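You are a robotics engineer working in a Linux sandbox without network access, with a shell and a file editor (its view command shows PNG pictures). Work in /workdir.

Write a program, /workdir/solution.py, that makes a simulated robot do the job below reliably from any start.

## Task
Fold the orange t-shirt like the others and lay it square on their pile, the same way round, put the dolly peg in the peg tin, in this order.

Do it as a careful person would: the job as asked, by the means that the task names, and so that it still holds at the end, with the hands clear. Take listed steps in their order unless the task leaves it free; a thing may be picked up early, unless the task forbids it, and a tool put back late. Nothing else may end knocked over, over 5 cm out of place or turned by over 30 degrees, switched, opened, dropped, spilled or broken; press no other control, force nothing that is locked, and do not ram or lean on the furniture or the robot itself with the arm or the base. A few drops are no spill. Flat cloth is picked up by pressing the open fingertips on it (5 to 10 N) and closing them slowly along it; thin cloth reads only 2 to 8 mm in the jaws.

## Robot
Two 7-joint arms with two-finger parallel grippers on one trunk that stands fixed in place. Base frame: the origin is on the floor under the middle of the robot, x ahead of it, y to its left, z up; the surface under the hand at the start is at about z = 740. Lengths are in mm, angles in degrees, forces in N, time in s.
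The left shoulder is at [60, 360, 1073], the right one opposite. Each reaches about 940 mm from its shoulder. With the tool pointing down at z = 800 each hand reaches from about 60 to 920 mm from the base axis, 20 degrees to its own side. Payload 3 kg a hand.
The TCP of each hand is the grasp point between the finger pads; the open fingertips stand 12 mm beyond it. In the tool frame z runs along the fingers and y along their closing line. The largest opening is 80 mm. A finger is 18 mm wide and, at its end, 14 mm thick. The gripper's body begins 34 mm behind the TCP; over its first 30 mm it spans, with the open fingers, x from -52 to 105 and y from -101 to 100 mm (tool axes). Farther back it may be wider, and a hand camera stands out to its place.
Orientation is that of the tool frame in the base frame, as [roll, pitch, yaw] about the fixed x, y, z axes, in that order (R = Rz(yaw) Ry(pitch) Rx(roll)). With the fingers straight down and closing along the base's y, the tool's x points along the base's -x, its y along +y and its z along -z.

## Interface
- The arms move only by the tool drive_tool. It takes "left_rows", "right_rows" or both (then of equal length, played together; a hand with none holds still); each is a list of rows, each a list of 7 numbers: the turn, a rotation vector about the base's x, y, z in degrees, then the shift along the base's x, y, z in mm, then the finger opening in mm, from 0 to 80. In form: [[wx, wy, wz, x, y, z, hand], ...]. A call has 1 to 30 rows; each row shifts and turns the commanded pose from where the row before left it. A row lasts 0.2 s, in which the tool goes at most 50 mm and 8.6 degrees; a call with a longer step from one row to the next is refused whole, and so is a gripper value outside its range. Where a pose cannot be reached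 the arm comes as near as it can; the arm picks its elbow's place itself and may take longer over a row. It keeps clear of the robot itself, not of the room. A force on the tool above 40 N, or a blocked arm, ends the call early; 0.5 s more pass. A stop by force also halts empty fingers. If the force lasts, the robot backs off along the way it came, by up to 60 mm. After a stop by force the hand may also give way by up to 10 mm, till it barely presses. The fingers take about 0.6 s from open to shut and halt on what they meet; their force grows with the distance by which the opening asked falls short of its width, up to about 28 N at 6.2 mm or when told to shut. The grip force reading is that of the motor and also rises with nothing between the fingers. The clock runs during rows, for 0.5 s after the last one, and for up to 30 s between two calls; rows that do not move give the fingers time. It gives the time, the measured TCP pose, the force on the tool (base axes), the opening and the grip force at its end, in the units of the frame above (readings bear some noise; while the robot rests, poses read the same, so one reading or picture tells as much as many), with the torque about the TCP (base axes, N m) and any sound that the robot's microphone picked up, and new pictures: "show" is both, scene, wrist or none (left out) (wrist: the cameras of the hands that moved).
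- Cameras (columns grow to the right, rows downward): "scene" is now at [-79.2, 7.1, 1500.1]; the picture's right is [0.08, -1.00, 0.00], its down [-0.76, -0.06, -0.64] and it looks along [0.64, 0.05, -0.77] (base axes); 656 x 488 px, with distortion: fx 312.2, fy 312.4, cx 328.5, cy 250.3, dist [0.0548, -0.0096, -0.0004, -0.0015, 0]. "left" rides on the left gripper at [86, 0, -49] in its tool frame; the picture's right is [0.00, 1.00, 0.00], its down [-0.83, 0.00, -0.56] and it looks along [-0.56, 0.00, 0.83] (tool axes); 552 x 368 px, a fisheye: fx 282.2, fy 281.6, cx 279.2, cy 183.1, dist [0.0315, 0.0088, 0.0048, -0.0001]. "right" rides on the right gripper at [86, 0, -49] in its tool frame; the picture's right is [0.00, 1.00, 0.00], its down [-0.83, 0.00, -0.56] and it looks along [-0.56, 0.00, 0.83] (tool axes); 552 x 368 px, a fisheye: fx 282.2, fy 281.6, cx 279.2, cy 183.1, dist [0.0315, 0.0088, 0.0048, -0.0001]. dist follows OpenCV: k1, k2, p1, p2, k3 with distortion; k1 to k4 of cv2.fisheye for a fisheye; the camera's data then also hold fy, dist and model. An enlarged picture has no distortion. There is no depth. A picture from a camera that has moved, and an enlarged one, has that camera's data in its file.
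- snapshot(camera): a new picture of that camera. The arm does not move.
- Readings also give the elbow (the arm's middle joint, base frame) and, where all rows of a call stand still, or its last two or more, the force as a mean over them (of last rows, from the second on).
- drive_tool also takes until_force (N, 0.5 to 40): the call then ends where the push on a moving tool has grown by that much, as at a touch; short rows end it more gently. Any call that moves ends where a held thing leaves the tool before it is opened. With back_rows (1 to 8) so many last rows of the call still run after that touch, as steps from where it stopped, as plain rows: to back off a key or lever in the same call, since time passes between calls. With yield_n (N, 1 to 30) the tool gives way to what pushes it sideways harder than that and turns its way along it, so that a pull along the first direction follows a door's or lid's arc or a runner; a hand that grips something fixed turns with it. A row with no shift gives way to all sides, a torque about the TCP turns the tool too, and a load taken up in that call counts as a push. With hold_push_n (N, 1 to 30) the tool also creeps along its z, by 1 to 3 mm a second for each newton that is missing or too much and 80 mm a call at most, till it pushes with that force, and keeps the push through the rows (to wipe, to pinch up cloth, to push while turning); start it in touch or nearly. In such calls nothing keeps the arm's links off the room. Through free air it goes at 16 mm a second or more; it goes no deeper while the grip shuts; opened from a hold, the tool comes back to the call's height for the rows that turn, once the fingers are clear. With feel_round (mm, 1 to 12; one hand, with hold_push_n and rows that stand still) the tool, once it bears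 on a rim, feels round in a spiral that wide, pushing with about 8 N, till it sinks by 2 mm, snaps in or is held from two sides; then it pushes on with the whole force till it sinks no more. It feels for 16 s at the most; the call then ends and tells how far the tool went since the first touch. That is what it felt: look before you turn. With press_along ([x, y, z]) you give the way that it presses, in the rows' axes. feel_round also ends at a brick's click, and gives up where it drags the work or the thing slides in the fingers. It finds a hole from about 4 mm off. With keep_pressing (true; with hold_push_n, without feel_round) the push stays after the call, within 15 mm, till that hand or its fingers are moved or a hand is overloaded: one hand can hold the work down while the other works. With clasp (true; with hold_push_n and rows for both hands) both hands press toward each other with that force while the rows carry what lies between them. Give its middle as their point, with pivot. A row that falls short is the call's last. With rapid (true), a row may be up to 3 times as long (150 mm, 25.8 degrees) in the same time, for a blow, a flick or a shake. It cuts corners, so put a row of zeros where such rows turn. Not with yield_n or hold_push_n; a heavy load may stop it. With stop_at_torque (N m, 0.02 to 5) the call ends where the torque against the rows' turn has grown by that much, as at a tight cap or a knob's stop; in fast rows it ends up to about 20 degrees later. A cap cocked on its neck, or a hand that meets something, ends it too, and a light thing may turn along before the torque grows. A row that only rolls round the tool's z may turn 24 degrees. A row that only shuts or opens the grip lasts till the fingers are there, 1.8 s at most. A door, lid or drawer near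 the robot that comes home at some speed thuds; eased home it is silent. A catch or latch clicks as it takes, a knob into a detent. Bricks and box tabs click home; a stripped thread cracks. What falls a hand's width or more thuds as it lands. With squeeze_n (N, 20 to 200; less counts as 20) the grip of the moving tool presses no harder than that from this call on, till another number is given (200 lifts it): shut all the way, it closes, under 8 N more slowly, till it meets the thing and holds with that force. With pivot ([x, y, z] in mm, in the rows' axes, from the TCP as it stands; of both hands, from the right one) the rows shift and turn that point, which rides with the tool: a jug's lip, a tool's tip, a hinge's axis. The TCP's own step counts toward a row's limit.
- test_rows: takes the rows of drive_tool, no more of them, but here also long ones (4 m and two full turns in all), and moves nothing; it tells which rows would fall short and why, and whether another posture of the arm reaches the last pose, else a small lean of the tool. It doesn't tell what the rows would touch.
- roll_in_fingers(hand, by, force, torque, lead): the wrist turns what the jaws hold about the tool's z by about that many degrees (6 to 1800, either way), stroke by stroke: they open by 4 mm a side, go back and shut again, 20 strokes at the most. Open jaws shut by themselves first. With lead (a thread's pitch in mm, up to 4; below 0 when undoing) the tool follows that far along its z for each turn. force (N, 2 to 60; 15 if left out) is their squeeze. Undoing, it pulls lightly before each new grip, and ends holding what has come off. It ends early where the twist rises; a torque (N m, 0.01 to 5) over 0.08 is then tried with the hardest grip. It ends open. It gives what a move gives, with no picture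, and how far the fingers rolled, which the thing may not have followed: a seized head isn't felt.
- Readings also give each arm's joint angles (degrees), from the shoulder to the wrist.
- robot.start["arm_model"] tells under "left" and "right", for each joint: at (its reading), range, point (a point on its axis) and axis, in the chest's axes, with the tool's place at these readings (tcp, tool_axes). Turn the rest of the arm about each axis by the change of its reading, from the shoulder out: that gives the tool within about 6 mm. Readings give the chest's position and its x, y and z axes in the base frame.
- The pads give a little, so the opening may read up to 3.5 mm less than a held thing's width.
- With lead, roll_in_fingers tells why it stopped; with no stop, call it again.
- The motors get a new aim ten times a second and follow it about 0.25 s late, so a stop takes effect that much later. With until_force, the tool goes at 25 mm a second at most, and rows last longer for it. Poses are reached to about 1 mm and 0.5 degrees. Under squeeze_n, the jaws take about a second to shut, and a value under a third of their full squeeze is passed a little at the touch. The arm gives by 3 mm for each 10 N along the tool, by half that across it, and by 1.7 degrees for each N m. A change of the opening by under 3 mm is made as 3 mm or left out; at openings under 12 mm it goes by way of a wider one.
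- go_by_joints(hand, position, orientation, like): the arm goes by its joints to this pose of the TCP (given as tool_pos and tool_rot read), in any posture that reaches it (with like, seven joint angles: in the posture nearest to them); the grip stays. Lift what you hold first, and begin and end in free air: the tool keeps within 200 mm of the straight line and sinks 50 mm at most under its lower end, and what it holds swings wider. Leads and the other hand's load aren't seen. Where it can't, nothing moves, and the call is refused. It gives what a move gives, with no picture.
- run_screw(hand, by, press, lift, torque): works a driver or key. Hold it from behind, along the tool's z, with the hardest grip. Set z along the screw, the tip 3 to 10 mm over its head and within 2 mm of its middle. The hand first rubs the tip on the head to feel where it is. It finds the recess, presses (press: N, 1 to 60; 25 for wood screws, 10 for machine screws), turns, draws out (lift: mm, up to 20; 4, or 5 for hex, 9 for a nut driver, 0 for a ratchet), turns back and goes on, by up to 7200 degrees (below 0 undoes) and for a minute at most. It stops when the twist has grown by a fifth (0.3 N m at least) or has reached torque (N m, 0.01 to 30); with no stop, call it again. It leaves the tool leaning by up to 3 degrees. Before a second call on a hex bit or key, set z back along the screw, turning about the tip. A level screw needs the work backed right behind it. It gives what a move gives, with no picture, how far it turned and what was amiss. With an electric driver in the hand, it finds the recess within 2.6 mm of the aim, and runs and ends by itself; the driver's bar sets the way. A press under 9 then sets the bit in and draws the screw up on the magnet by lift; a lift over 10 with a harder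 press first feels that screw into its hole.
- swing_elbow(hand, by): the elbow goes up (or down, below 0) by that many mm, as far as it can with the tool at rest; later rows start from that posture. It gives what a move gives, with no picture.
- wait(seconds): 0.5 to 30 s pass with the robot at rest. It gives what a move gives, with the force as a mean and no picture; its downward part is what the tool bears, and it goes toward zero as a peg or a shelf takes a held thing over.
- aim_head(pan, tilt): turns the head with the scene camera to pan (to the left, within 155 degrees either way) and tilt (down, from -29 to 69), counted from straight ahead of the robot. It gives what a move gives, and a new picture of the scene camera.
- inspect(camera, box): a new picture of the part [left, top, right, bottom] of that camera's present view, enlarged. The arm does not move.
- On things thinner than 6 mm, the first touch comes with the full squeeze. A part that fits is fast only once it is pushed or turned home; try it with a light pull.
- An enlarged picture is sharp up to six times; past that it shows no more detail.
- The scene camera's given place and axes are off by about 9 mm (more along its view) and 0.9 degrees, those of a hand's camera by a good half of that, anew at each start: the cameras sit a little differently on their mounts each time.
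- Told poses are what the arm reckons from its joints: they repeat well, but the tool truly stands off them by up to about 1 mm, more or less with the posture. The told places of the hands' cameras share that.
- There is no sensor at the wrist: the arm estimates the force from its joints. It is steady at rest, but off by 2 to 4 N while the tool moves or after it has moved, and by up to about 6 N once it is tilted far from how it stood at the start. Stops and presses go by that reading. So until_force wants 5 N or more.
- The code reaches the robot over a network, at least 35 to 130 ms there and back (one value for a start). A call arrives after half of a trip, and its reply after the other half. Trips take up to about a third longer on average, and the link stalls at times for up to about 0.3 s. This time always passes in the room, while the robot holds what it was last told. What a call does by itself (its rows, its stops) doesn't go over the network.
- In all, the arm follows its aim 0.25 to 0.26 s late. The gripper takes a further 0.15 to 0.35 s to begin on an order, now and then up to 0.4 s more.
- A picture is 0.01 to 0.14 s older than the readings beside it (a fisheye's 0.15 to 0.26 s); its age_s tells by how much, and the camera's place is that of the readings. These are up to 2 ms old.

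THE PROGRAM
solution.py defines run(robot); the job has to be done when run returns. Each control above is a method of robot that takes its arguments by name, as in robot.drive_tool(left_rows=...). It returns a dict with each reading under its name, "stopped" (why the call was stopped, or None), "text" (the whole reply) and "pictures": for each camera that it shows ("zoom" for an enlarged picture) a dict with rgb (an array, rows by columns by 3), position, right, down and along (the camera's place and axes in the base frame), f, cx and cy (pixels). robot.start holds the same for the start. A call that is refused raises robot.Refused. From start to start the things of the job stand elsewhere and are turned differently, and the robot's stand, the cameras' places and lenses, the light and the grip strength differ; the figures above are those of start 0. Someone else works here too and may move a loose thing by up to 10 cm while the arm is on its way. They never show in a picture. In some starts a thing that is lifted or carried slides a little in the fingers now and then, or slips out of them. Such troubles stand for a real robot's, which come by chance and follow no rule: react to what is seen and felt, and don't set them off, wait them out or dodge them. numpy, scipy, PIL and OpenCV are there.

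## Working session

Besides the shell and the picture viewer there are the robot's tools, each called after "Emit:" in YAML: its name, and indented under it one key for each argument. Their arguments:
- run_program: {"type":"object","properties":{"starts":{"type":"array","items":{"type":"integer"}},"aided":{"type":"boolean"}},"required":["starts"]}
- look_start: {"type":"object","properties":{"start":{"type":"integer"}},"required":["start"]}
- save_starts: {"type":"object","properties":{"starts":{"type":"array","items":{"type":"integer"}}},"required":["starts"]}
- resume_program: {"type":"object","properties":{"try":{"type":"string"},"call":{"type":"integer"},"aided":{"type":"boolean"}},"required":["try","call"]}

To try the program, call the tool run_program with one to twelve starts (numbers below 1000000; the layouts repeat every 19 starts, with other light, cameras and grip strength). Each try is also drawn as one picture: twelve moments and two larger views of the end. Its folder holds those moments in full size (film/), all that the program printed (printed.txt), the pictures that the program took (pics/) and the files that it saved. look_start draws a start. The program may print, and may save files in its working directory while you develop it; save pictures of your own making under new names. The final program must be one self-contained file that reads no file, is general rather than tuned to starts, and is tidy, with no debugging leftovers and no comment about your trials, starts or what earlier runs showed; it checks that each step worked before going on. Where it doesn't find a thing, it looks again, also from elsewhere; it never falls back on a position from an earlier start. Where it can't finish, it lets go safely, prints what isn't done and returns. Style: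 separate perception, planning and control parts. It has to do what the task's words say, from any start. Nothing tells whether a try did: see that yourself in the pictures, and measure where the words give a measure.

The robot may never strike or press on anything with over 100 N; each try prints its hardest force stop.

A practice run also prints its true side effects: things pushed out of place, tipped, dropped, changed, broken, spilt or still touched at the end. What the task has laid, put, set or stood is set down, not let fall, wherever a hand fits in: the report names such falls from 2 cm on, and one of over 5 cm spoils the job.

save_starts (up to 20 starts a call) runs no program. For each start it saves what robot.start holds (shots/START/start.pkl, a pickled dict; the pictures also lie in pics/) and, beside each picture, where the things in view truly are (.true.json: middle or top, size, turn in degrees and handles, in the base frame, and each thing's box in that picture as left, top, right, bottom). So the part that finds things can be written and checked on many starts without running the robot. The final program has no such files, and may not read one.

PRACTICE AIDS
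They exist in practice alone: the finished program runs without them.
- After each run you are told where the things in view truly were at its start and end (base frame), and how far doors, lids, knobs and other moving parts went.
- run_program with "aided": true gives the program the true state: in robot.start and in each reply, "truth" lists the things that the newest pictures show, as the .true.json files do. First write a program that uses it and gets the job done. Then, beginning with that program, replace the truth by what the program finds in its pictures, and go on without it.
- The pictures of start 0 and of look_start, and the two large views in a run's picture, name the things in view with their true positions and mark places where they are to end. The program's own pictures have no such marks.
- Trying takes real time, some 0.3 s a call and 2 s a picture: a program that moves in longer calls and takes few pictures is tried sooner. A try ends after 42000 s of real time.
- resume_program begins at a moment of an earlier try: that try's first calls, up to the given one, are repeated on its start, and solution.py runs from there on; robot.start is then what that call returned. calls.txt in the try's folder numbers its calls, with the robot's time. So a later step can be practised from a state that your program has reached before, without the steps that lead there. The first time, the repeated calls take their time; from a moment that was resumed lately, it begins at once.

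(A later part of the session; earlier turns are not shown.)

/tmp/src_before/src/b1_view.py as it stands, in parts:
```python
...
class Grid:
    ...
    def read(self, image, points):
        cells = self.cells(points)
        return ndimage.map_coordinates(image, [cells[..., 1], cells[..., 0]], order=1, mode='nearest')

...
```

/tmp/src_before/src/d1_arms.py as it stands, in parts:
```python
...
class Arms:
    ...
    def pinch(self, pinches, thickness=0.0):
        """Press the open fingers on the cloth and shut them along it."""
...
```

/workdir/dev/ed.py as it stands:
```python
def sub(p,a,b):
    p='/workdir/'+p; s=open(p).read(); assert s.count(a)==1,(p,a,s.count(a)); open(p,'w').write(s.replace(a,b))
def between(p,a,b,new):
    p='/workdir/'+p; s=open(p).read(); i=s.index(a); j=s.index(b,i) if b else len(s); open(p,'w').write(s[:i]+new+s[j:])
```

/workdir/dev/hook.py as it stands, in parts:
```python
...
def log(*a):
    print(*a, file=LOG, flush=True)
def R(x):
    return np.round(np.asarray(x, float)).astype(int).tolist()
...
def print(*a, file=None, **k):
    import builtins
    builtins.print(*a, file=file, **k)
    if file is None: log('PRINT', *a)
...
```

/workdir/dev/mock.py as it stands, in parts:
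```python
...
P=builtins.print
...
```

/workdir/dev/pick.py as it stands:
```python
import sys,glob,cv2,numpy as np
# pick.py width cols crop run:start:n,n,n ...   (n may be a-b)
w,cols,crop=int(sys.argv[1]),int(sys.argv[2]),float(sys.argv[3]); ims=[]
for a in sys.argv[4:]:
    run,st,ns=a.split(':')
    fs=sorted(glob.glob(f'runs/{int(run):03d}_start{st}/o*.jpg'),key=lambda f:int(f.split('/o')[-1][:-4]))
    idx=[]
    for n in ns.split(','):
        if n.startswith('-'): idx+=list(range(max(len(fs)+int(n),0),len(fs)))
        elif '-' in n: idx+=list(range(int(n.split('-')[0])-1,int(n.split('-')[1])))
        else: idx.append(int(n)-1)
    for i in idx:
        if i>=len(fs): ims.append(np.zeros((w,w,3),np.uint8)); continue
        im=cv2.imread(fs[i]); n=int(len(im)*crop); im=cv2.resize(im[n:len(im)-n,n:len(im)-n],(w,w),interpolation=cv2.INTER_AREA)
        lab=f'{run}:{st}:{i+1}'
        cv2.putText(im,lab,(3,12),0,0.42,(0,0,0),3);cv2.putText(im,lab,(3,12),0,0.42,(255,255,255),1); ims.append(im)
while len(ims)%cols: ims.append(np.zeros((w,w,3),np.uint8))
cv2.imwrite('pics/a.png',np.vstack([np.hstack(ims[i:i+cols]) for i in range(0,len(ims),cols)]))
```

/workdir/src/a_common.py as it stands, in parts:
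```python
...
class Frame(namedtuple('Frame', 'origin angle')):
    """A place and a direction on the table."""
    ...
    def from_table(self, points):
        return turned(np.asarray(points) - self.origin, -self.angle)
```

View /workdir/pics/a.png

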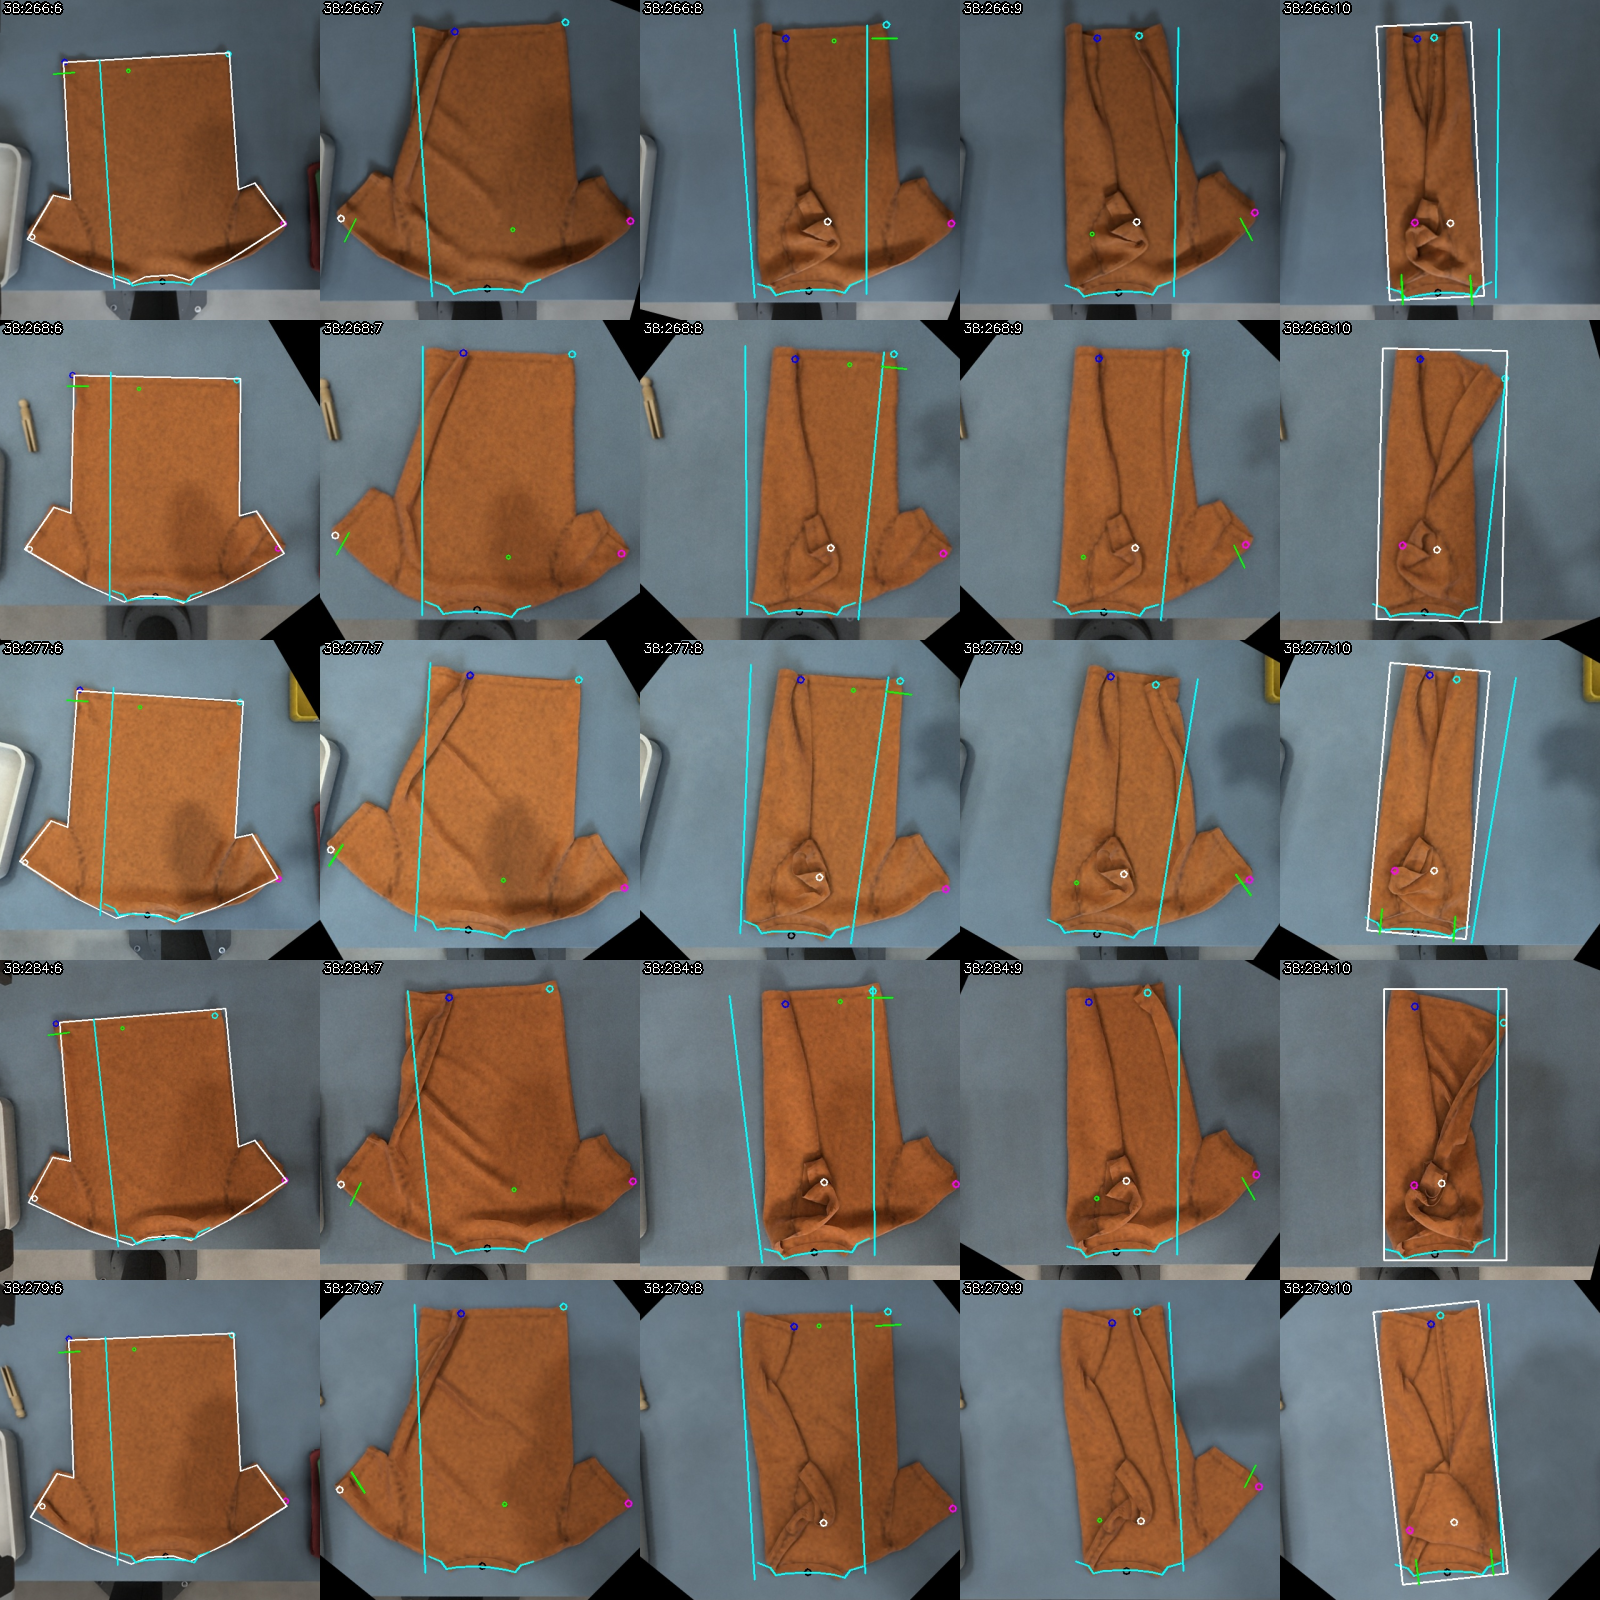

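```bash
cd /workdir && cat > dev/sleeves.py <<'E'
import re,glob,ast,numpy as np,sys
rows=[]
for f in sorted(sum((glob.glob(f'/workdir/runs/{r}_*/log.txt') for r in sys.argv[1:]),[])):
    prev=None;flat=None;n=0;pin=None;rel=None
    for l in open(f):
        if l.startswith('LOOK'): n=int(l.split()[1])
        if l.startswith('  FIT'): flat=None;prev=None
        if l.startswith('t=') and 'turn_over.pinch.pinch' in l: pin=ast.literal_eval(re.search(r'[lr](\[.*?\])',l)[1]); w=float(re.search(r' w([\d.]+)',l)[1])
        if l.startswith('t=') and 'turn_over.carry' in l: rel=ast.literal_eval(re.search(r'[lr](\[.*?\])',l)[1])
        if l.startswith('PRINT'): prev=None
        m=re.match(r'  SIDES (\[.*?\]) (\S+) (\[\[.*\]\]) (.*)',l)
        if not m: continue
        o,a,r,fl=ast.literal_eval(m[1]),float(m[2]),ast.literal_eval(m[3]),ast.literal_eval(m[4])
        if flat is None: flat=r;k=0
        if prev and prev[3] and prev[3][0][0]<250:
            s=0 if prev[3][0][1]>0 else 1; sg=1-2*s;k+=1
            sw=((pin[3]-prev[1]+90)%180-90)*sg
            rows.append((f.split('/')[3].replace('_start',':')+':%d'%n,k,s,flat[s][1],prev[3][0][0],abs(prev[3][0][1]),prev[3][1][0],-sg*prev[3][1][1],round(sw),w,rel[2]-740,prev[2][s][4],*r[s]))
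        prev=(o,a,r,fl)
if __name__=='__main__':
    X=np.array([r[1:] for r in rows],float)
    print('k s flat tipx tip tx ty swivel w z hem0 | 40 120 200 300 380',len(X))
    for k in (1,2):
      for lo,hi in ((0,195),(195,215),(215,260)):
        for a,b in ((-50,10),(10,20),(20,30),(30,38),(38,45),(45,80)):
            m=(X[:,0]==k)&(X[:,4]>=lo)&(X[:,4]<hi)&(X[:,6]>=a)&(X[:,6]<b)
            if m.sum()>1: print(k,(lo,hi),(a,b),m.sum(),X[m][:,2:].mean(0).round().astype(int),X[m][:,11:].std(0).round().astype(int))
E
python dev/sleeves.py 029 030 031 034 037 038
```

```text
k s flat tipx tip tx ty swivel w z hem0 | 40 120 200 300 380 222
1 (0, 195) (-50, 10) 59 [183 114 175 105 -15  14   3  35  91  82  87  88  89  85] [ 7 12 10 12 12]
1 (0, 195) (10, 20) 3 [205 127 189 116  14  10   4  36  85  79  82  83  85  84] [3 3 1 2 9]
1 (195, 215) (-50, 10) 8 [200 115 199  96   3  11   4  35  89  81  81  79  77  73] [ 4  5  7 14 18]
1 (195, 215) (10, 20) 8 [213 125 205 103  16 -20   4  35  89  87  86  89  91  88] [10  7  6  8  6]
1 (195, 215) (20, 30) 5 [220 130 204 109  24  21   3  36  92  79  80  78  78  74] [ 4  4  7 11 15]
1 (195, 215) (30, 38) 2 [228 124 209 120  32  52   3  34  89  74  80  82  84  84] [0 2 4 7 2]
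1 (215, 260) (20, 30) 2 [240 132 229 132  24   8   2  35  95  88  94  98 100  96] [3 3 4 5 0]
1 (215, 260) (30, 38) 4 [230 126 220  96  32  -7   3  35  83  78  80  80  80  81] [2 5 8 5 6]
1 (215, 260) (38, 45) 4 [238 132 228 101  42  15   3  35  91  78  76  74  73  70] [ 6  5  4 10 15]
1 (215, 260) (45, 80) 18 [245 131 230  97  49  23   3  35  90  78  75  70  67  63] [ 4  4  5  9 14]
2 (0, 195) (-50, 10) 31 [190 110 175 104  -8  -6   3  35  85  83  87  90  90  88] [10  8  7  8 13]
2 (0, 195) (10, 20) 5 [210 120 191 118  13 -30   3  36  79  74  79  82  84  80] [ 9  4  5  9 14]
2 (195, 215) (-50, 10) 4 [210 120 202 108   2  -8   3  35  82  90  88  85  82  83] [4 5 6 7 6]
2 (195, 215) (10, 20) 3 [211 125 209 102  16   0   4  35  78  84  86  87  83  79] [12  5 10 14 13]
2 (195, 215) (20, 30) 4 [222 131 210 106  25   4   3  36  78  86  87  87  83  76] [ 4  7  9 10  9]
2 (195, 215) (30, 38) 10 [229 131 208  95  33 -30   4  35  79  83  78  76  75  76] [4 5 7 8 9]
2 (195, 215) (38, 45) 4 [236 131 208  91  40  15   3  35  84  81  77  78  76  76] [8 5 5 6 7]
2 (195, 215) (45, 80) 5 [243 132 211  94  48  -9   3  34  74  69  71  68  70  73] [ 3  6 10 11 19]
2 (215, 260) (10, 20) 3 [238 132 223 132  18 -25   3  36  91  82  91  95  94  90] [3 4 5 5 3]
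2 (215, 260) (20, 30) 2 [222 132 218 115  26 -45   2  35  86  82  90  94  92  86] [0 4 1 4 4]
2 (215, 260) (30, 38) 7 [230 132 218 104  34 -19   3  35  84  89  87  86  86  84] [4 4 6 7 9]
2 (215, 260) (38, 45) 11 [238 129 220  95  42   4   3  34  84  77  74  70  70  75] [ 6  6 10 13 18]
2 (215, 260) (45, 80) 18 [245 131 226  90  50   6   3  35  83  78  74  68  64  62] [ 5  7 11 13 16]
```

```bash
cd /workdir && cat > /tmp/s.py <<'E'
import sys; sys.argv=['','029','030','031','034','037','038']; __name__='x'
exec(open('/workdir/dev/sleeves.py').read())
np.set_printoptions(precision=2,suppress=True,linewidth=200)
X=np.array([r[1:] for r in rows],float)
for name,m in (('spread',(X[:,4]>197)&(X[:,8]<6.5)),('tucked',(X[:,4]<=197)&(X[:,8]<6.5)&(X[:,0]<3))):
  print(name,m.sum(),'const flat tip tx ty swivel |swivel| w hem0')
  A=np.column_stack([np.ones(m.sum()),X[m,2]-240,X[m,4]-225,X[m,5]-100,X[m,6]-25,X[m,7],abs(X[m,7]),X[m,8]-2.5,X[m,10]-87])
  for j,s in enumerate((40,120,200,300,380)):
    y=X[m,11+j]; w=np.ones(len(y))
    for _ in range(20):
        c=np.linalg.lstsq(A*w[:,None],y*w,rcond=None)[0]; r=y-A@c; w=1/np.sqrt(np.maximum(abs(r)/5,1))
    print(s,c,'sd %.1f mad %.1f'%(r.std(),np.median(abs(r))))
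for r in rows:
    if r[5]>213 and r[7]<38: print(r)
E
python /tmp/s.py
```

```text
spread 115 const flat tip tx ty swivel |swivel| w hem0
40 [88.36 -0.1   0.13 -0.08 -0.18 -0.02 -0.14 -3.01  0.04] sd 4.9 mad 3.0
120 [86.79 -0.08  0.13  0.16 -0.21 -0.04 -0.11 -2.88  0.05] sd 4.6 mad 2.8
200 [82.03 -0.24  0.02  0.36 -0.08 -0.1  -0.11 -2.8   0.21] sd 6.1 mad 4.0
300 [80.7  -0.24 -0.03  0.43 -0.03 -0.13 -0.13 -1.44  0.34] sd 8.3 mad 4.5
380 [79.28 -0.12 -0.16  0.32 -0.06 -0.16 -0.15 -0.21  0.54] sd 12.7 mad 4.5
tucked 97 const flat tip tx ty swivel |swivel| w hem0
40 [92.3   0.47  0.08  0.02 -0.6   0.02 -0.1  -2.41  0.14] sd 6.7 mad 3.8
120 [85.77 -0.18  0.3   0.18 -0.31 -0.03 -0.18 -2.33  0.17] sd 8.1 mad 3.3
200 [93.31 -0.06  0.34  0.16 -0.34 -0.04 -0.17 -1.2   0.24] sd 8.1 mad 4.2
300 [94.82  0.19  0.21  0.15 -0.48 -0.07 -0.1  -0.8   0.3 ] sd 9.2 mad 5.1
380 [93.29  0.44  0.02  0.08 -0.52 -0.06 -0.05 -0.44  0.7 ] sd 9.6 mad 3.7
('029:193:9', 1, 0, 242, 132, 234, 132, 29, 0, 2.3, 34, 95, 85, 91, 93, 95, 96)
('029:193:11', 2, 1, 235, 132, 223, 132, 18, 0, 2.8, 35, 89, 86, 95, 98, 95, 88)
('029:199:10', 2, 1, 243, 131, 223, 131, 19, -30, 2.7, 37, 89, 79, 85, 88, 87, 87)
('029:200:10', 2, 1, 237, 132, 222, 132, 17, -45, 2.5, 36, 95, 81, 93, 100, 100, 94)
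('029:206:9', 1, 0, 237, 131, 224, 131, 20, 15, 2.4, 36, 95, 91, 97, 102, 105, 96)
('031:214:11', 2, 1, 222, 131, 214, 103, 27, 0, 2.7, 35, 85, 91, 89, 91, 88, 84)
('034:228:10', 2, 1, 231, 132, 215, 95, 35, -44, 2.9, 33, 90, 92, 89, 88, 92, 93)
('034:228:70', 2, 1, 224, 131, 218, 114, 29, -30, 2.0, 35, 90, 82, 86, 93, 96, 90)
('034:231:22', 2, 1, 233, 132, 225, 103, 36, 0, 2.6, 35, 77, 91, 89, 84, 81, 76)
('034:243:8', 1, 0, 229, 131, 215, 115, 31, 30, 2.6, 34, 96, 80, 84, 88, 87, 89)
('034:244:69', 2, 1, 232, 131, 215, 96, 35, 0, 2.7, 37, 83, 90, 87, 86, 84, 82)
('034:245:12', 1, 1, 214, 125, 214, 117, 18, -30, 2.3, 35, 87, 80, 83, 94, 101, 95)
('037:247:37', 2, 1, 215, 132, 214, 116, 19, -61, 5.5, 34, 85, 70, 80, 88, 91, 87)
('037:247:69', 2, 1, 233, 131, 222, 106, 37, -15, 2.3, 36, 77, 93, 88, 88, 92, 79)
('037:255:12', 1, 1, 228, 131, 218, 99, 32, -60, 3.4, 36, 81, 76, 86, 87, 83, 83)
('037:257:10', 2, 1, 221, 132, 219, 116, 23, -60, 3.0, 35, 82, 83, 95, 95, 88, 82)
('037:257:56', 2, 1, 228, 132, 215, 116, 30, -30, 2.4, 34, 95, 86, 89, 94, 95, 96)
('037:258:8', 1, 0, 228, 119, 214, 107, 32, 45, 2.8, 34, 92, 74, 78, 78, 77, 82)
('037:259:36', 2, 1, 228, 132, 217, 114, 31, -44, 2.9, 34, 77, 82, 78, 72, 72, 71)
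('038:268:57', 1, 0, 232, 131, 222, 93, 33, -60, 2.8, 34, 75, 79, 76, 73, 76, 74)
('038:270:22', 2, 1, 227, 132, 214, 106, 31, -15, 3.7, 36, 82, 82, 75, 73, 74, 78)
('038:270:41', 2, 0, 228, 132, 216, 101, 34, 0, 2.8, 36, 90, 92, 87, 89, 89, 89)
('038:271:59', 1, 0, 229, 113, 223, 78, 34, 61, 2.2, 36, 81, 77, 75, 70, 74, 78)
('038:273:24', 1, 1, 207, 109, 220, 79, 14, -44, 3.6, 36, 86, 92, 90, 92, 89, 85)
```

```bash
cd /workdir && cat dev/half.py; awk '/^LOOK/{n=$2} n==10' runs/038_start279/log.txt | cut -c1-220
```

```text
exec(open('/workdir/dev/mock.py').read())
import builtins,re
P=builtins.print
def T(d,n):
    t=[t for t in pickle.load(open(f'{d}/o{n:02d}.pkl','rb'))['truth'] if 'orange' in t['name']][0]; return np.array(t['own_corners']+[t['neck']])[:,:2]
def H(l): return np.array([list(map(int,x)) for x in re.findall(r'[lr]\[(-?\d+), (-?\d+), (-?\d+)',l)],float)
P('pinch y l,r | neck y | widths | release y l,r z | neck x-hem x, y | hem shift x,y | result')
for d in sorted(sum((glob.glob(f'/workdir/runs/{r}_*') for r in sys.argv[1:]),[])):
    L=open(d+'/log.txt').read().split('\n')
    for i,l in enumerate(L):
        if l.startswith('LOOK'): n=int(l.split()[1])
        if l=='STRIP':
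            m=re.search(r'\[(-?\d+), (-?\d+)\] (\S+) \[(\d+), (\d+)\] (\S+)',L[i-1]); F=Frame(np.array([float(m[1]),float(m[2])]),float(m[3]))
            seg=L[i:i+30]; seg=seg[:next(k for k,x in enumerate(seg+['PRINT']) if x.startswith('PRINT') or x.startswith('  FOLD'))+1]
            if not seg[-1].startswith('  FOLD'): continue
            pp={}
            for x in seg:
                if 'pinch.pinch ' in x:
                    for h,a,b,w in re.findall(r'([lr])\[(-?\d+), (-?\d+).*? w(\S+)',x): pp[h]=(F.from_table((float(a),float(b)))[1],w)
            rel=H([x for x in seg if 'halve.carry' in x][-1]); a,b=F.from_table(T(d,n)),F.from_table(T(d,n+1))
            f=re.search(r'\[(\d+), (\d+)\] full 0(\S+)\d bulge (\d+)',seg[-1])
            P('%s:%d'%(d[23:],n),m[4],m[5],m[6][1:4],R([pp['l'][0],pp['r'][0]]),R(a[4,1]),pp['l'][1],pp['r'][1],R(F.from_table(rel[:,:2])[:,1]),R(rel[:,2].max()-740),'neck',R([b[4,0]-b[:2,0].mean(),b[4,1]]),'hem',R((b-a)[:2].mean(0)),*f.groups())
LOOK 10 call 125 [[696, -63, 752], [710, -78, 751], [366, -29, 763], [379, -100, 759]] [299, -89, 742] 0.46 776.0
  COLLAR [294, -90] 1 3.4
  SIDES [294, -90] 3.3 [[70, 75, 82, 87, 88], [91, 83, 79, 77, 77]] None
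  SLAB [506, -78] 6.2 [439, 169] 0.891
STRIP
t=296/1064 pinch.pinch.travel l[299, -41, 806, -84, -5, 12] f[-1, 0, 0] w40.3 g0 r[315, -161, 806, 96, 3, -2] f[0, 1, 0] w40.0 g0 
t=298/1076 pinch_both.pinch.pinch l[299, -41, 760, -84, -5, 12] f[0, 0, 2] w40.3 g0 r[315, -161, 761, 96, -3, -6] f[0, 1, 0] w40.0 g0 
t=301/1107 pinch_both.pinch.pinch l[316, -42, 758, -84, -5, 11] f[-3, 0, 7] w3.0 g8 r[332, -158, 756, 96, -4, -6] f[-2, 1, 7] w5.2 g12 
t=302/1120 pinch_both.pinch.pinch l[316, -42, 758, -84, -5, 11] f[-2, 0, 7] w3.0 g7 r[332, -158, 756, 96, -4, -6] f[-2, 1, 8] w5.2 g12 
t=306/1186 put_shirt_on_pile.halve.carry l[665, -4, 775, -84, -1, 15] f[0, 0, 0] w2.6 g6 r[674, -122, 775, 96, 1, -15] f[0, 2, -1] w4.1 g20 
t=308/1204 put_shirt_on_pile.halve.release l[665, -4, 775, -84, -1, 15] f[0, 0, 0] w24.4 g0 r[674, -122, 775, 96, 1, -15] f[0, 2, -1] w25.2 g0 
t=310/1220 put_shirt_on_pile.halve.release l[690, -1, 842, -84, -1, 15] f[0, 0, 0] w24.8 g0 r[698, -120, 842, 96, 1, -15] f[0, 1, -1] w25.2 g0 
t=312/1221 look.travel.rise l[687, 19, 1030, -84, -1, 15] f[0, 0, 1] w24.8 g0 r[697, -140, 1030, 96, 1, -15] f[0, 1, -1] w79.9 g0 
t=318/1225 look_at_shirt.look.travel r[652, -3, 1100, 90, 0, 24] f[-1, 2, -2] w79.9 g0 
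```

```bash
cd /workdir && cat > dev/half2.py <<'E'
exec(open('/workdir/dev/mock.py').read())
np.set_printoptions(precision=2,suppress=True,linewidth=200)
def T(d,n):
    t=[t for t in pickle.load(open(f'{d}/o{n:02d}.pkl','rb'))['truth'] if 'orange' in t['name']][0]; return np.array(t['own_corners']+[t['neck']])
def H(l): return np.array([list(map(int,x)) for x in re.findall(r'[lr]\[(-?\d+), (-?\d+), (-?\d+)',l)],float)
rows=[];names=[]
for d in sorted(sum((glob.glob(f'/workdir/runs/{r}_*') for r in sys.argv[1:]),[])):
    L=open(d+'/log.txt').read().split('\n')
    for i,l in enumerate(L):
        if l.startswith('LOOK'): n=int(l.split()[1])
        if l=='STRIP':
            m=re.search(r'\[(-?\d+), (-?\d+)\] (\S+) \[(\d+), (\d+)\] (\S+)',L[i-1]); F=Frame(np.array([float(m[1]),float(m[2])]),float(m[3]))
            seg=L[i:i+40]; seg=seg[:next(k for k,x in enumerate(seg+['PRINT']) if x.startswith('PRINT') or x.startswith('  FOLD'))+1]
            if not seg[-1].startswith('  FOLD'): continue
            pp={}
            for x in seg:
                if 'pinch.pinch ' in x:
                    for h,a,b,w in re.findall(r'([lr])\[(-?\d+), (-?\d+).*? w(\S+)',x): pp[h]=(*F.from_table((float(a),float(b))),float(w))
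            c=[x for x in seg if 'halve.carry' in x][-1]; rel=F.from_table(H(c)[:,:2]); w2=list(map(float,re.findall(r' w(\S+)',c)))
            A=T(d,n);a,b=F.from_table(A[:,:2]),F.from_table(T(d,n+1)[:,:2])
            f=re.search(r'\[(\d+), (\d+)\] full (\S+) bulge (\d+).* neck \[(-?\d+), (-?\d+)',seg[-1])
            if not f: continue
            mid=(pp['l'][1]+pp['r'][1])/2
            rows.append([float(m[5]),a[4,1],a[4,1]-mid,pp['l'][2]-pp['r'][2],w2[0]-w2[1],pp['l'][0]-pp['r'][0],a[2:4,1].mean(),rel[:,1].mean(),b[4,1]-rel[:,1].mean(),(b-a)[:2,1].mean(),*map(float,f.groups())]); names.append('%s:%s:%d'%(d[14:17],d[23:],n))
X=np.array(rows); P(len(X)); cols='width neck_in_strip neck_off_mid dw dw_end dx cuffs rel_y neck_off_rel hem_shift L W full bulge neckx necky'.split()
for k,c in enumerate(cols): P('%-14s mean %6.1f sd %5.1f  corr necky %5.2f  corr neck_off_rel %5.2f'%(c,X[:,k].mean(),X[:,k].std(),stats.spearmanr(X[:,k],X[:,-1])[0],stats.spearmanr(X[:,k],X[:,8])[0]))
for t in (8,15):
  for ks in ([2],[1,2],[2,3],[1,2,3,5,6]):
    A=np.column_stack([np.ones(len(X)),X[:,ks]]); c=np.linalg.lstsq(A,X[:,t],rcond=None)[0]; P(cols[t],[cols[k] for k in ks],c,(X[:,t]-A@c).std())
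for n,r in zip(names,X):
    if n.startswith('038'): P(n,R(r))
E
python dev/half2.py 030 031 034 037 038
```

```text
56
width          mean  176.3 sd  10.6  corr necky  0.08  corr neck_off_rel  0.08
neck_in_strip  mean    3.3 sd   9.5  corr necky  0.59  corr neck_off_rel  0.78
neck_off_mid   mean    3.9 sd  10.0  corr necky  0.77  corr neck_off_rel  0.90
dw             mean   -0.4 sd   2.6  corr necky -0.20  corr neck_off_rel -0.22
dw_end         mean   -0.1 sd   1.1  corr necky -0.49  corr neck_off_rel -0.41
dx             mean    2.3 sd   8.6  corr necky -0.43  corr neck_off_rel -0.63
cuffs          mean   11.9 sd  24.0  corr necky -0.13  corr neck_off_rel -0.07
rel_y          mean   -0.4 sd   4.3  corr necky -0.08  corr neck_off_rel  0.06
neck_off_rel   mean    4.3 sd  11.2  corr necky  0.82  corr neck_off_rel  1.00
hem_shift      mean    0.7 sd  10.7  corr necky -0.54  corr neck_off_rel -0.36
L              mean  225.4 sd   8.8  corr necky  0.17  corr neck_off_rel  0.24
W              mean  189.5 sd  15.7  corr necky -0.01  corr neck_off_rel  0.04
full           mean    0.9 sd   0.0  corr necky -0.08  corr neck_off_rel -0.19
bulge          mean    8.0 sd   5.5  corr necky -0.07  corr neck_off_rel  0.08
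neckx          mean  102.5 sd  10.9  corr necky -0.05  corr neck_off_rel -0.06
necky          mean    1.3 sd  18.1  corr necky  1.00  corr neck_off_rel  0.82
neck_off_rel ['neck_off_mid'] [0.21 1.03] 4.526409555675584
neck_off_rel ['neck_in_strip', 'neck_off_mid'] [ 0.21 -0.06  1.08] 4.5204426465377985
neck_off_rel ['neck_off_mid', 'dw'] [ 0.12  1.02 -0.29] 4.462558758486835
neck_off_rel ['neck_in_strip', 'neck_off_mid', 'dw', 'dx', 'cuffs'] [-0.22  0.01  1.02 -0.25 -0.02  0.03] 4.398798802840756
necky ['neck_off_mid'] [-4.3   1.42] 11.27752052437808
necky ['neck_in_strip', 'neck_off_mid'] [-4.31 -0.06  1.47] 11.274764985427623
necky ['neck_off_mid', 'dw'] [-4.35  1.41 -0.16] 11.269694250714132
necky ['neck_in_strip', 'neck_off_mid', 'dw', 'dx', 'cuffs'] [-5.86 -0.06  1.64 -0.41  0.35 -0.01] 11.024748767286507
038:266:10 [151, -2, -2, -1, -1, 8, 1, 0, -7, -4, 239, 167, 1, 6, 111, -14]
038:266:55 [181, 1, 3, 3, 3, -1, 2, -1, -11, 1, 222, 187, 1, 5, 99, -3]
038:268:42 [155, -3, -3, 0, 0, 8, 24, -1, -5, -9, 228, 176, 1, 10, 109, -11]
038:268:59 [169, 5, -2, 0, 2, 9, 24, -2, -5, 13, 204, 178, 1, 6, 80, -17]
038:269:10 [176, 3, 4, 4, 1, -8, -1, 1, 3, 2, 239, 196, 1, 10, 104, -12]
038:270:41 [181, -3, -7, -1, -1, 10, -30, 1, -16, -1, 221, 198, 1, 5, 110, -10]
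038:271:32 [180, 19, 22, 1, 1, 7, -16, 3, 27, -14, 216, 192, 1, 9, 76, 30]
038:271:47 [178, -1, 3, 5, 0, 16, 4, -4, 7, -22, 230, 189, 1, 3, 89, 27]
038:271:73 [180, 14, 15, -3, 0, -2, -6, 4, 19, -4, 233, 166, 1, 4, 105, 20]
038:272:22 [176, 22, 21, 0, 0, -3, -6, 1, 21, 13, 224, 188, 1, 5, 101, 12]
038:273:10 [165, 8, 11, -2, -2, -19, 7, -4, 18, -15, 233, 179, 1, 4, 106, 19]
038:273:26 [167, 8, 11, -4, -2, -16, 6, 1, 8, -4, 213, 171, 1, 9, 106, -2]
038:276:10 [169, 16, 21, 1, 1, 0, 20, 2, 18, 7, 225, 179, 1, 6, 99, 15]
038:277:10 [159, 2, 2, 2, 2, 2, 12, -4, -8, 14, 217, 166, 1, 4, 95, -17]
038:277:31 [160, 7, 7, -2, -2, -2, -10, 0, 10, -2, 227, 171, 1, 9, 105, 3]
038:279:10 [169, 11, 14, -2, -1, -3, 28, -3, 26, -12, 239, 180, 1, 4, 109, 34]
038:281:22 [183, 7, 3, 5, 1, -2, 23, 6, 1, -10, 237, 195, 1, 9, 118, -9]
038:284:20 [190, 3, 2, -1, -1, 1, -3, -1, 1, -8, 225, 201, 1, 4, 113, 1]
038:284:40 [194, 21, 28, -3, 0, -12, 16, -4, 20, 10, 229, 205, 1, 6, 114, 15]
038:284:54 [177, 11, 11, -2, -2, -12, -52, 5, 9, 7, 248, 225, 1, 23, 104, -3]
038:284:65 [163, 6, 1, 0, 0, 7, 27, -10, -2, 3, 219, 172, 1, 4, 94, -11]
```

```bash
cd /workdir && python - <<'E'
exec(open('dev/ed.py').read())
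sub('dev/half2.py',"            mid=(pp","            s=[x for x in L[:i] if x.startswith('  SIDES')][-3:]; cy=[F.from_table(list(map(float,re.search(r'\\[(-?\\d+), (-?\\d+)',x).groups())))[1] for x in s]; EST.append([*cy,a[4,1]])\n            mid=(pp")
sub('dev/half2.py',"rows=[];","rows=[];EST=[];")
between('dev/half2.py',"for t in (8,15)",None,'''E=np.array(EST); P('est err',(E[:,:3]-E[:,3:]).mean(0),(E[:,:3]-E[:,3:]).std(0))
mid=X[:,1]-X[:,2]
for t in (8,15):
  for A in ([E[:,2]-mid],[E[:,1]-mid],[E[:,2]-mid,X[:,5]],[E[:,2]-mid,X[:,5],X[:,3]],[X[:,2]]):
    A=np.column_stack([np.ones(len(X)),*A]); c=np.linalg.lstsq(A,X[:,t],rcond=None)[0]; P(cols[t],c,(X[:,t]-A@c).std())
for t in (10,11,12):
  A=np.column_stack([np.ones(len(X)),X[:,0]-175,abs(X[:,2])]); c=np.linalg.lstsq(A,X[:,t],rcond=None)[0]; P(cols[t],c,(X[:,t]-A@c).std())
''')
E
python dev/half2.py 030 031 034 037 038 | tail -14
cat > dev/grow.py <<'E'
import re,glob,sys,numpy as np
for f in sorted(sum((glob.glob(f'/workdir/runs/{r}_*/log.txt') for r in sys.argv[1:]),[])):
    last=None;seq=None
    for l in list(open(f))+['PRINT']:
        if l.startswith('LOOK'): n=int(l.split()[1])
        m=re.match(r'  FOLD \[(\d+), (\d+)\] full 0(\S+)\d bulge (\d+) neckline \[.*?, (-?\d+)\] creased \S+ off (\[.*?\]) (\S+) edge (\d+)',l)
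        if m:
            last='%s %s %s b%s n%s'%m.groups()[:5]
            if seq is not None: seq.append(last+' %s %s e%s'%m.groups()[5:])
        if 'FOLD push' in l and seq: seq.append(l[11:].strip().replace(' ',''))
        if 'draw_up.carry' in l and seq is None: seq=[f.split('/')[3].replace('_start',':')+':%d'%n,last]
        if seq and (l.startswith('PRINT') or l.startswith('STACKED')): print(' | '.join(seq),l.strip()[-20:]); seq=None
E
python dev/grow.py 037 038
```

```text
est err [ 1.28 -2.   -1.53] [6.96 6.3  7.06]
neck_off_rel [0.81 1.44] 7.583486677647573
neck_off_rel [2.07 1.14] 7.313318445002832
neck_off_rel [ 2.34  1.19 -0.41] 6.866152030357154
neck_off_rel [ 2.41  1.19 -0.42  0.12] 6.8592299034968605
neck_off_rel [0.21 1.03] 4.526409555675584
necky [-3.29  1.9 ] 14.410517199614777
necky [-1.46  1.42] 14.633568399453422
necky [-2.13  1.71 -0.31] 14.20550641345679
necky [-2.02  1.71 -0.33  0.21] 14.195977057107063
necky [-4.3   1.42] 11.27752052437808
L [224.    -0.04   0.19] 8.723451305175775
W [189.71   1.09  -0.21] 11.144141289583068
full [ 0.88 -0.   -0.  ] 0.042003431041190274
037:247:86 | 222 184 .87 b7 n16 | 222 189 .88 b7 n6 [1, -5] 0.9 e11 | [-69,-71][-7,9] STACKED
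037:248:13 | 237 180 .89 b5 n-12 | 230 190 .86 b7 n-4 [4, -9] -0.9 e17 | [-79,-74][-10,16] | 232 187 .88 b6 n-6 [0, -9] -2.4 e18 | [-80,47][3,10] STACKED
037:255:26 | 234 180 .85 b9 n-4 | 225 183 .87 b14 n-8 [-1, -2] 0.3 e6 | [-63,-65][-12,5] STACKED
037:256:39 | 215 179 .90 b4 n8 | 232 193 .83 b12 n6 [0, 9] 2.3 e22 | [-60,-62][-13,2] STACKED
037:259:39 | 221 175 .89 b4 n-10 | 217 186 .89 b4 n6 [-1, 3] -0.4 e8 | [-75,-52][-6,2] STACKED
037:261:13 | 229 196 .88 b6 n-8 | 227 204 .86 b8 n-6 [-3, -5] -0.2 e18 | [-75,-74][-7,7] STACKED
037:263:45 | 231 185 .84 b7 n-8 | 219 186 .87 b9 n-16 [1, 2] 3.0 e12 | [-74,-67][-12,3] STACKED
037:264:13 | 219 174 .90 b4 n-4 | 214 180 .89 b6 n-14 [1, 4] 2.4 e8 | [-62,-59][-14,3] STACKED
038:266:58 | 224 186 .87 b5 n-12 | 220 199 .84 b11 n-14 [-1, 2] 1.5 e15 | [-70,-70][-9,6] STACKED
038:268:45 | 229 176 .85 b8 n-12 | 215 189 .86 b6 n-26 [4, 2] 5.2 e17 | [-66,-55][-20,5] | 223 189 .84 b8 n-38 [-2, 1] 4.9 e16 | [-75,-53][-10,4] is not in the middle
038:268:62 | 208 176 .91 b4 n-4 | 214 186 .86 b7 n-16 [2, 0] 8.9 e20 | [-80,45][12,11] | 211 186 .86 b6 n-16 [3, 2] 4.4 e14 | [-66,-60][-3,4] STACKED
038:269:13 | 236 195 .84 b7 n-4 | 228 200 .86 b6 n-2 [5, -1] -2.4 e16 | [-73,-62][-16,2] | 229 209 .83 b12 n-4 [0, -3] -4.8 e27 | [-87,-57][-2,-3] y: its size is wrong
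038:270:44 | 223 197 .89 b4 n-8 | 219 203 .85 b10 n26 [-5, 0] 0.0 e14 | [-59,-73][-20,4] | 219 197 .90 b5 n-18 [-8, 1] -1.0 e13 | [-87,65][10,5] STACKED
038:272:25 | 228 186 .87 b6 n6 | 224 192 .87 b5 n0 [-5, -1] 6.9 e21 | [-97,43][13,14] | 219 194 .88 b4 n2 [-3, 4] 3.6 e18 | [-71,-62][-8,1] STACKED
038:273:29 | 210 168 .86 b9 n-12 | 206 182 .81 b17 n-6 [-2, 6] 7.8 e21 | [-57,-55][-18,9] | 207 180 .84 b15 n4 [-13, 7] -4.5 e25 | [-83,45][11,0] e square on the pile
038:273:50 | 228 183 .85 b8 n10 | 233 179 .85 b8 n14 [-1, 2] 3.7 e15 | [-61,-61][-10,8] | 230 181 .86 b6 n12 [-3, 2] 3.9 e15 | [-93,44][8,6] STACKED
038:276:13 | 225 179 .86 b6 n10 | 217 193 .86 b8 n0 [4, 1] 0.8 e10 | [-70,-58][-13,5] | 220 195 .86 b6 n-4 [-2, 0] -1.0 e10 | [-74,55][4,-1] STACKED
038:277:34 | 225 171 .87 b10 n-2 | 220 180 .87 b9 n-2 [3, 6] -0.2 e8 | [-71,-49][-10,-4] STACKED
038:281:25 | 235 192 .88 b6 n-4 | 228 196 .88 b7 n-2 [1, -6] 5.9 e26 | [-75,-77][-12,16] | 233 196 .86 b9 n0 [-4, -5] 2.6 e19 | [-80,53][9,13] | 233 200 .86 b9 n2 [-5, 0] 1.4 e16 | [-73,61][3,5] STACKED
038:284:23 | 225 196 .91 b3 n0 | 224 210 .88 b8 n0 [1, -4] 4.8 e28 | [-73,-75][-9,6] y: its size is wrong
038:284:68 | 221 173 .90 b3 n-4 | 223 192 .84 b9 n-20 [2, 8] 0.1 e15 | [-66,-56][-14,0] | 226 197 .84 b10 n-24 [-4, 6] -0.4 e16 | [-84,51][6,-2] STACKED
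```

```bash
cd /workdir && python dev/pick.py 320 5 0.1 38:268:45-47 38:269:14,15,17,18 38:273:29-31 38:284:23,24,26,27,70 38:270:44-46 38:281:26,28; awk '/^LOOK/{n=$2} n==17||n==18' runs/038_start269/log.txt | cut -c1-200;  awk '/^LOOK/{n=$2} n==26||n==27' runs/038_start284/log.txt | cut -c1-200; awk '/^LOOK/{n=$2} n>=45&&n<=47&&/FOLD/' runs/038_start268/log.txt | cut -c1-200
```

```text
LOOK 17 call 182 [[504, -687, 790], [502, -768, 796], [446, -817, 794], [444, -778, 801]] [541, -733, 783] 0.28 822.0
t=393/1676 pinch.pinch.travel r[436, -723, 888, 0, 0, 0] f[0, 1, 2] w49.9 g0 
t=396/1678 fetch.pinch.pinch r[436, -724, 845, 0, 0, 0] f[0, 1, 3] w49.9 g0 
t=402/1703 fetch.pinch.pinch r[436, -724, 822, 0, 0, 0] f[-1, -1, 3] w0.0 g27 
t=403/1704 look.travel.rise r[436, -723, 1030, 0, 0, 0] f[0, 0, 0] w80.1 g0 
t=407/1706 fetch.look.travel r[494, -722, 1060, 0, 24, 0] f[-1, -1, 1] w80.1 g0 
LOOK 18 call 190 [[504, -687, 790], [502, -768, 796], [446, -817, 794], [444, -778, 801]] [541, -733, 783] 0.28 822.0
t=409/1708 pinch.pinch.travel r[440, -722, 889, 0, 0, 0] f[0, 0, 2] w49.9 g0 
t=411/1709 fetch.pinch.pinch r[440, -721, 845, 0, 0, 0] f[0, 0, 3] w49.9 g0 
t=417/1731 fetch.pinch.pinch r[440, -720, 821, 0, 0, 0] f[0, -1, 2] w0.0 g27 
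t=418/1732 look.travel.rise r[440, -721, 1030, 0, 0, 0] f[0, 0, 1] w80.1 g0 
t=421/1733 fetch.look.travel r[499, -721, 1060, 0, 24, 0] f[-1, 0, 2] w80.1 g0 
LOOK 26 call 295 [[575, -436, 788], [566, -479, 788], [466, -538, 795], [454, -431, 787]] [608, -445, 783] 0.28 828.0
t=677/2789 pinch.pinch.travel r[495, -451, 889, 0, 0, 0] f[-1, 1, 0] w50.0 g0 
t=679/2791 fetch.pinch.pinch r[494, -451, 846, 0, 0, 0] f[-2, -1, 1] w50.0 g0 
t=685/2823 fetch.pinch.pinch r[494, -451, 820, 0, 0, 0] f[0, -1, 0] w0.0 g20 
t=687/2830 look.travel.rise r[494, -451, 1030, 0, 0, 0] f[-1, 0, 1] w80.1 g0 
t=690/2832 fetch.look.travel r[553, -451, 1060, 0, 24, 0] f[-2, -1, 1] w80.1 g0 
LOOK 27 call 303 [[575, -436, 788], [566, -479, 788], [466, -538, 795], [454, -431, 787]] [608, -445, 783] 0.28 828.0
t=694/2835 pinch.pinch.travel r[497, -456, 889, 0, 0, 0] f[0, 0, 0] w50.0 g0 
t=696/2837 fetch.pinch.pinch r[497, -456, 846, 0, 0, 0] f[0, 1, 0] w50.0 g0 
t=708/2965 fetch.pinch.pinch r[498, -456, 800, 0, 0, 0] f[-1, 2, 7] w3.1 g25 
t=713/3010 look.fetch.carry r[355, -41, 1177, -51, 0, 0] f[-1, 0, -2] w3.1 g25 
t=717/3049 look.fetch.carry r[754, -2, 795, -72, 0, 0] f[0, 1, 0] w3.1 g25 
t=718/3061 look.fetch.release r[754, -2, 795, -72, 0, 0] f[1, 0, -1] w60.4 g0 
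t=720/3068 look.fetch.release r[778, 1, 864, -72, -4, -2] f[-1, 1, 2] w60.5 g0 
t=721/3069 look.travel.rise r[778, 1, 1028, -72, -9, -5] f[0, 2, -1] w80.1 g0 
t=724/3070 look.look.travel r[611, -114, 1180, -75, 6, -23] f[0, 0, -1] w80.1 g0 
  FOLD [229, 176] full 0.858 bulge 8 neckline [56, -12] creased 0.000 off [5, 282] -0.7 edge 284 neck [106, -12]
  FOLD [215, 189] full 0.866 bulge 6 neckline [26, -26] creased 0.002 off [4, 2] 5.2 edge 17 neck [93, -24]
  FOLD push [-66, -55] [-20, 5]
  FOLD [223, 189] full 0.841 bulge 8 neckline [41, -38] creased 0.007 off [-2, 1] 4.9 edge 16 neck [95, -27]
  FOLD push [-75, -53] [-10, 4]
```

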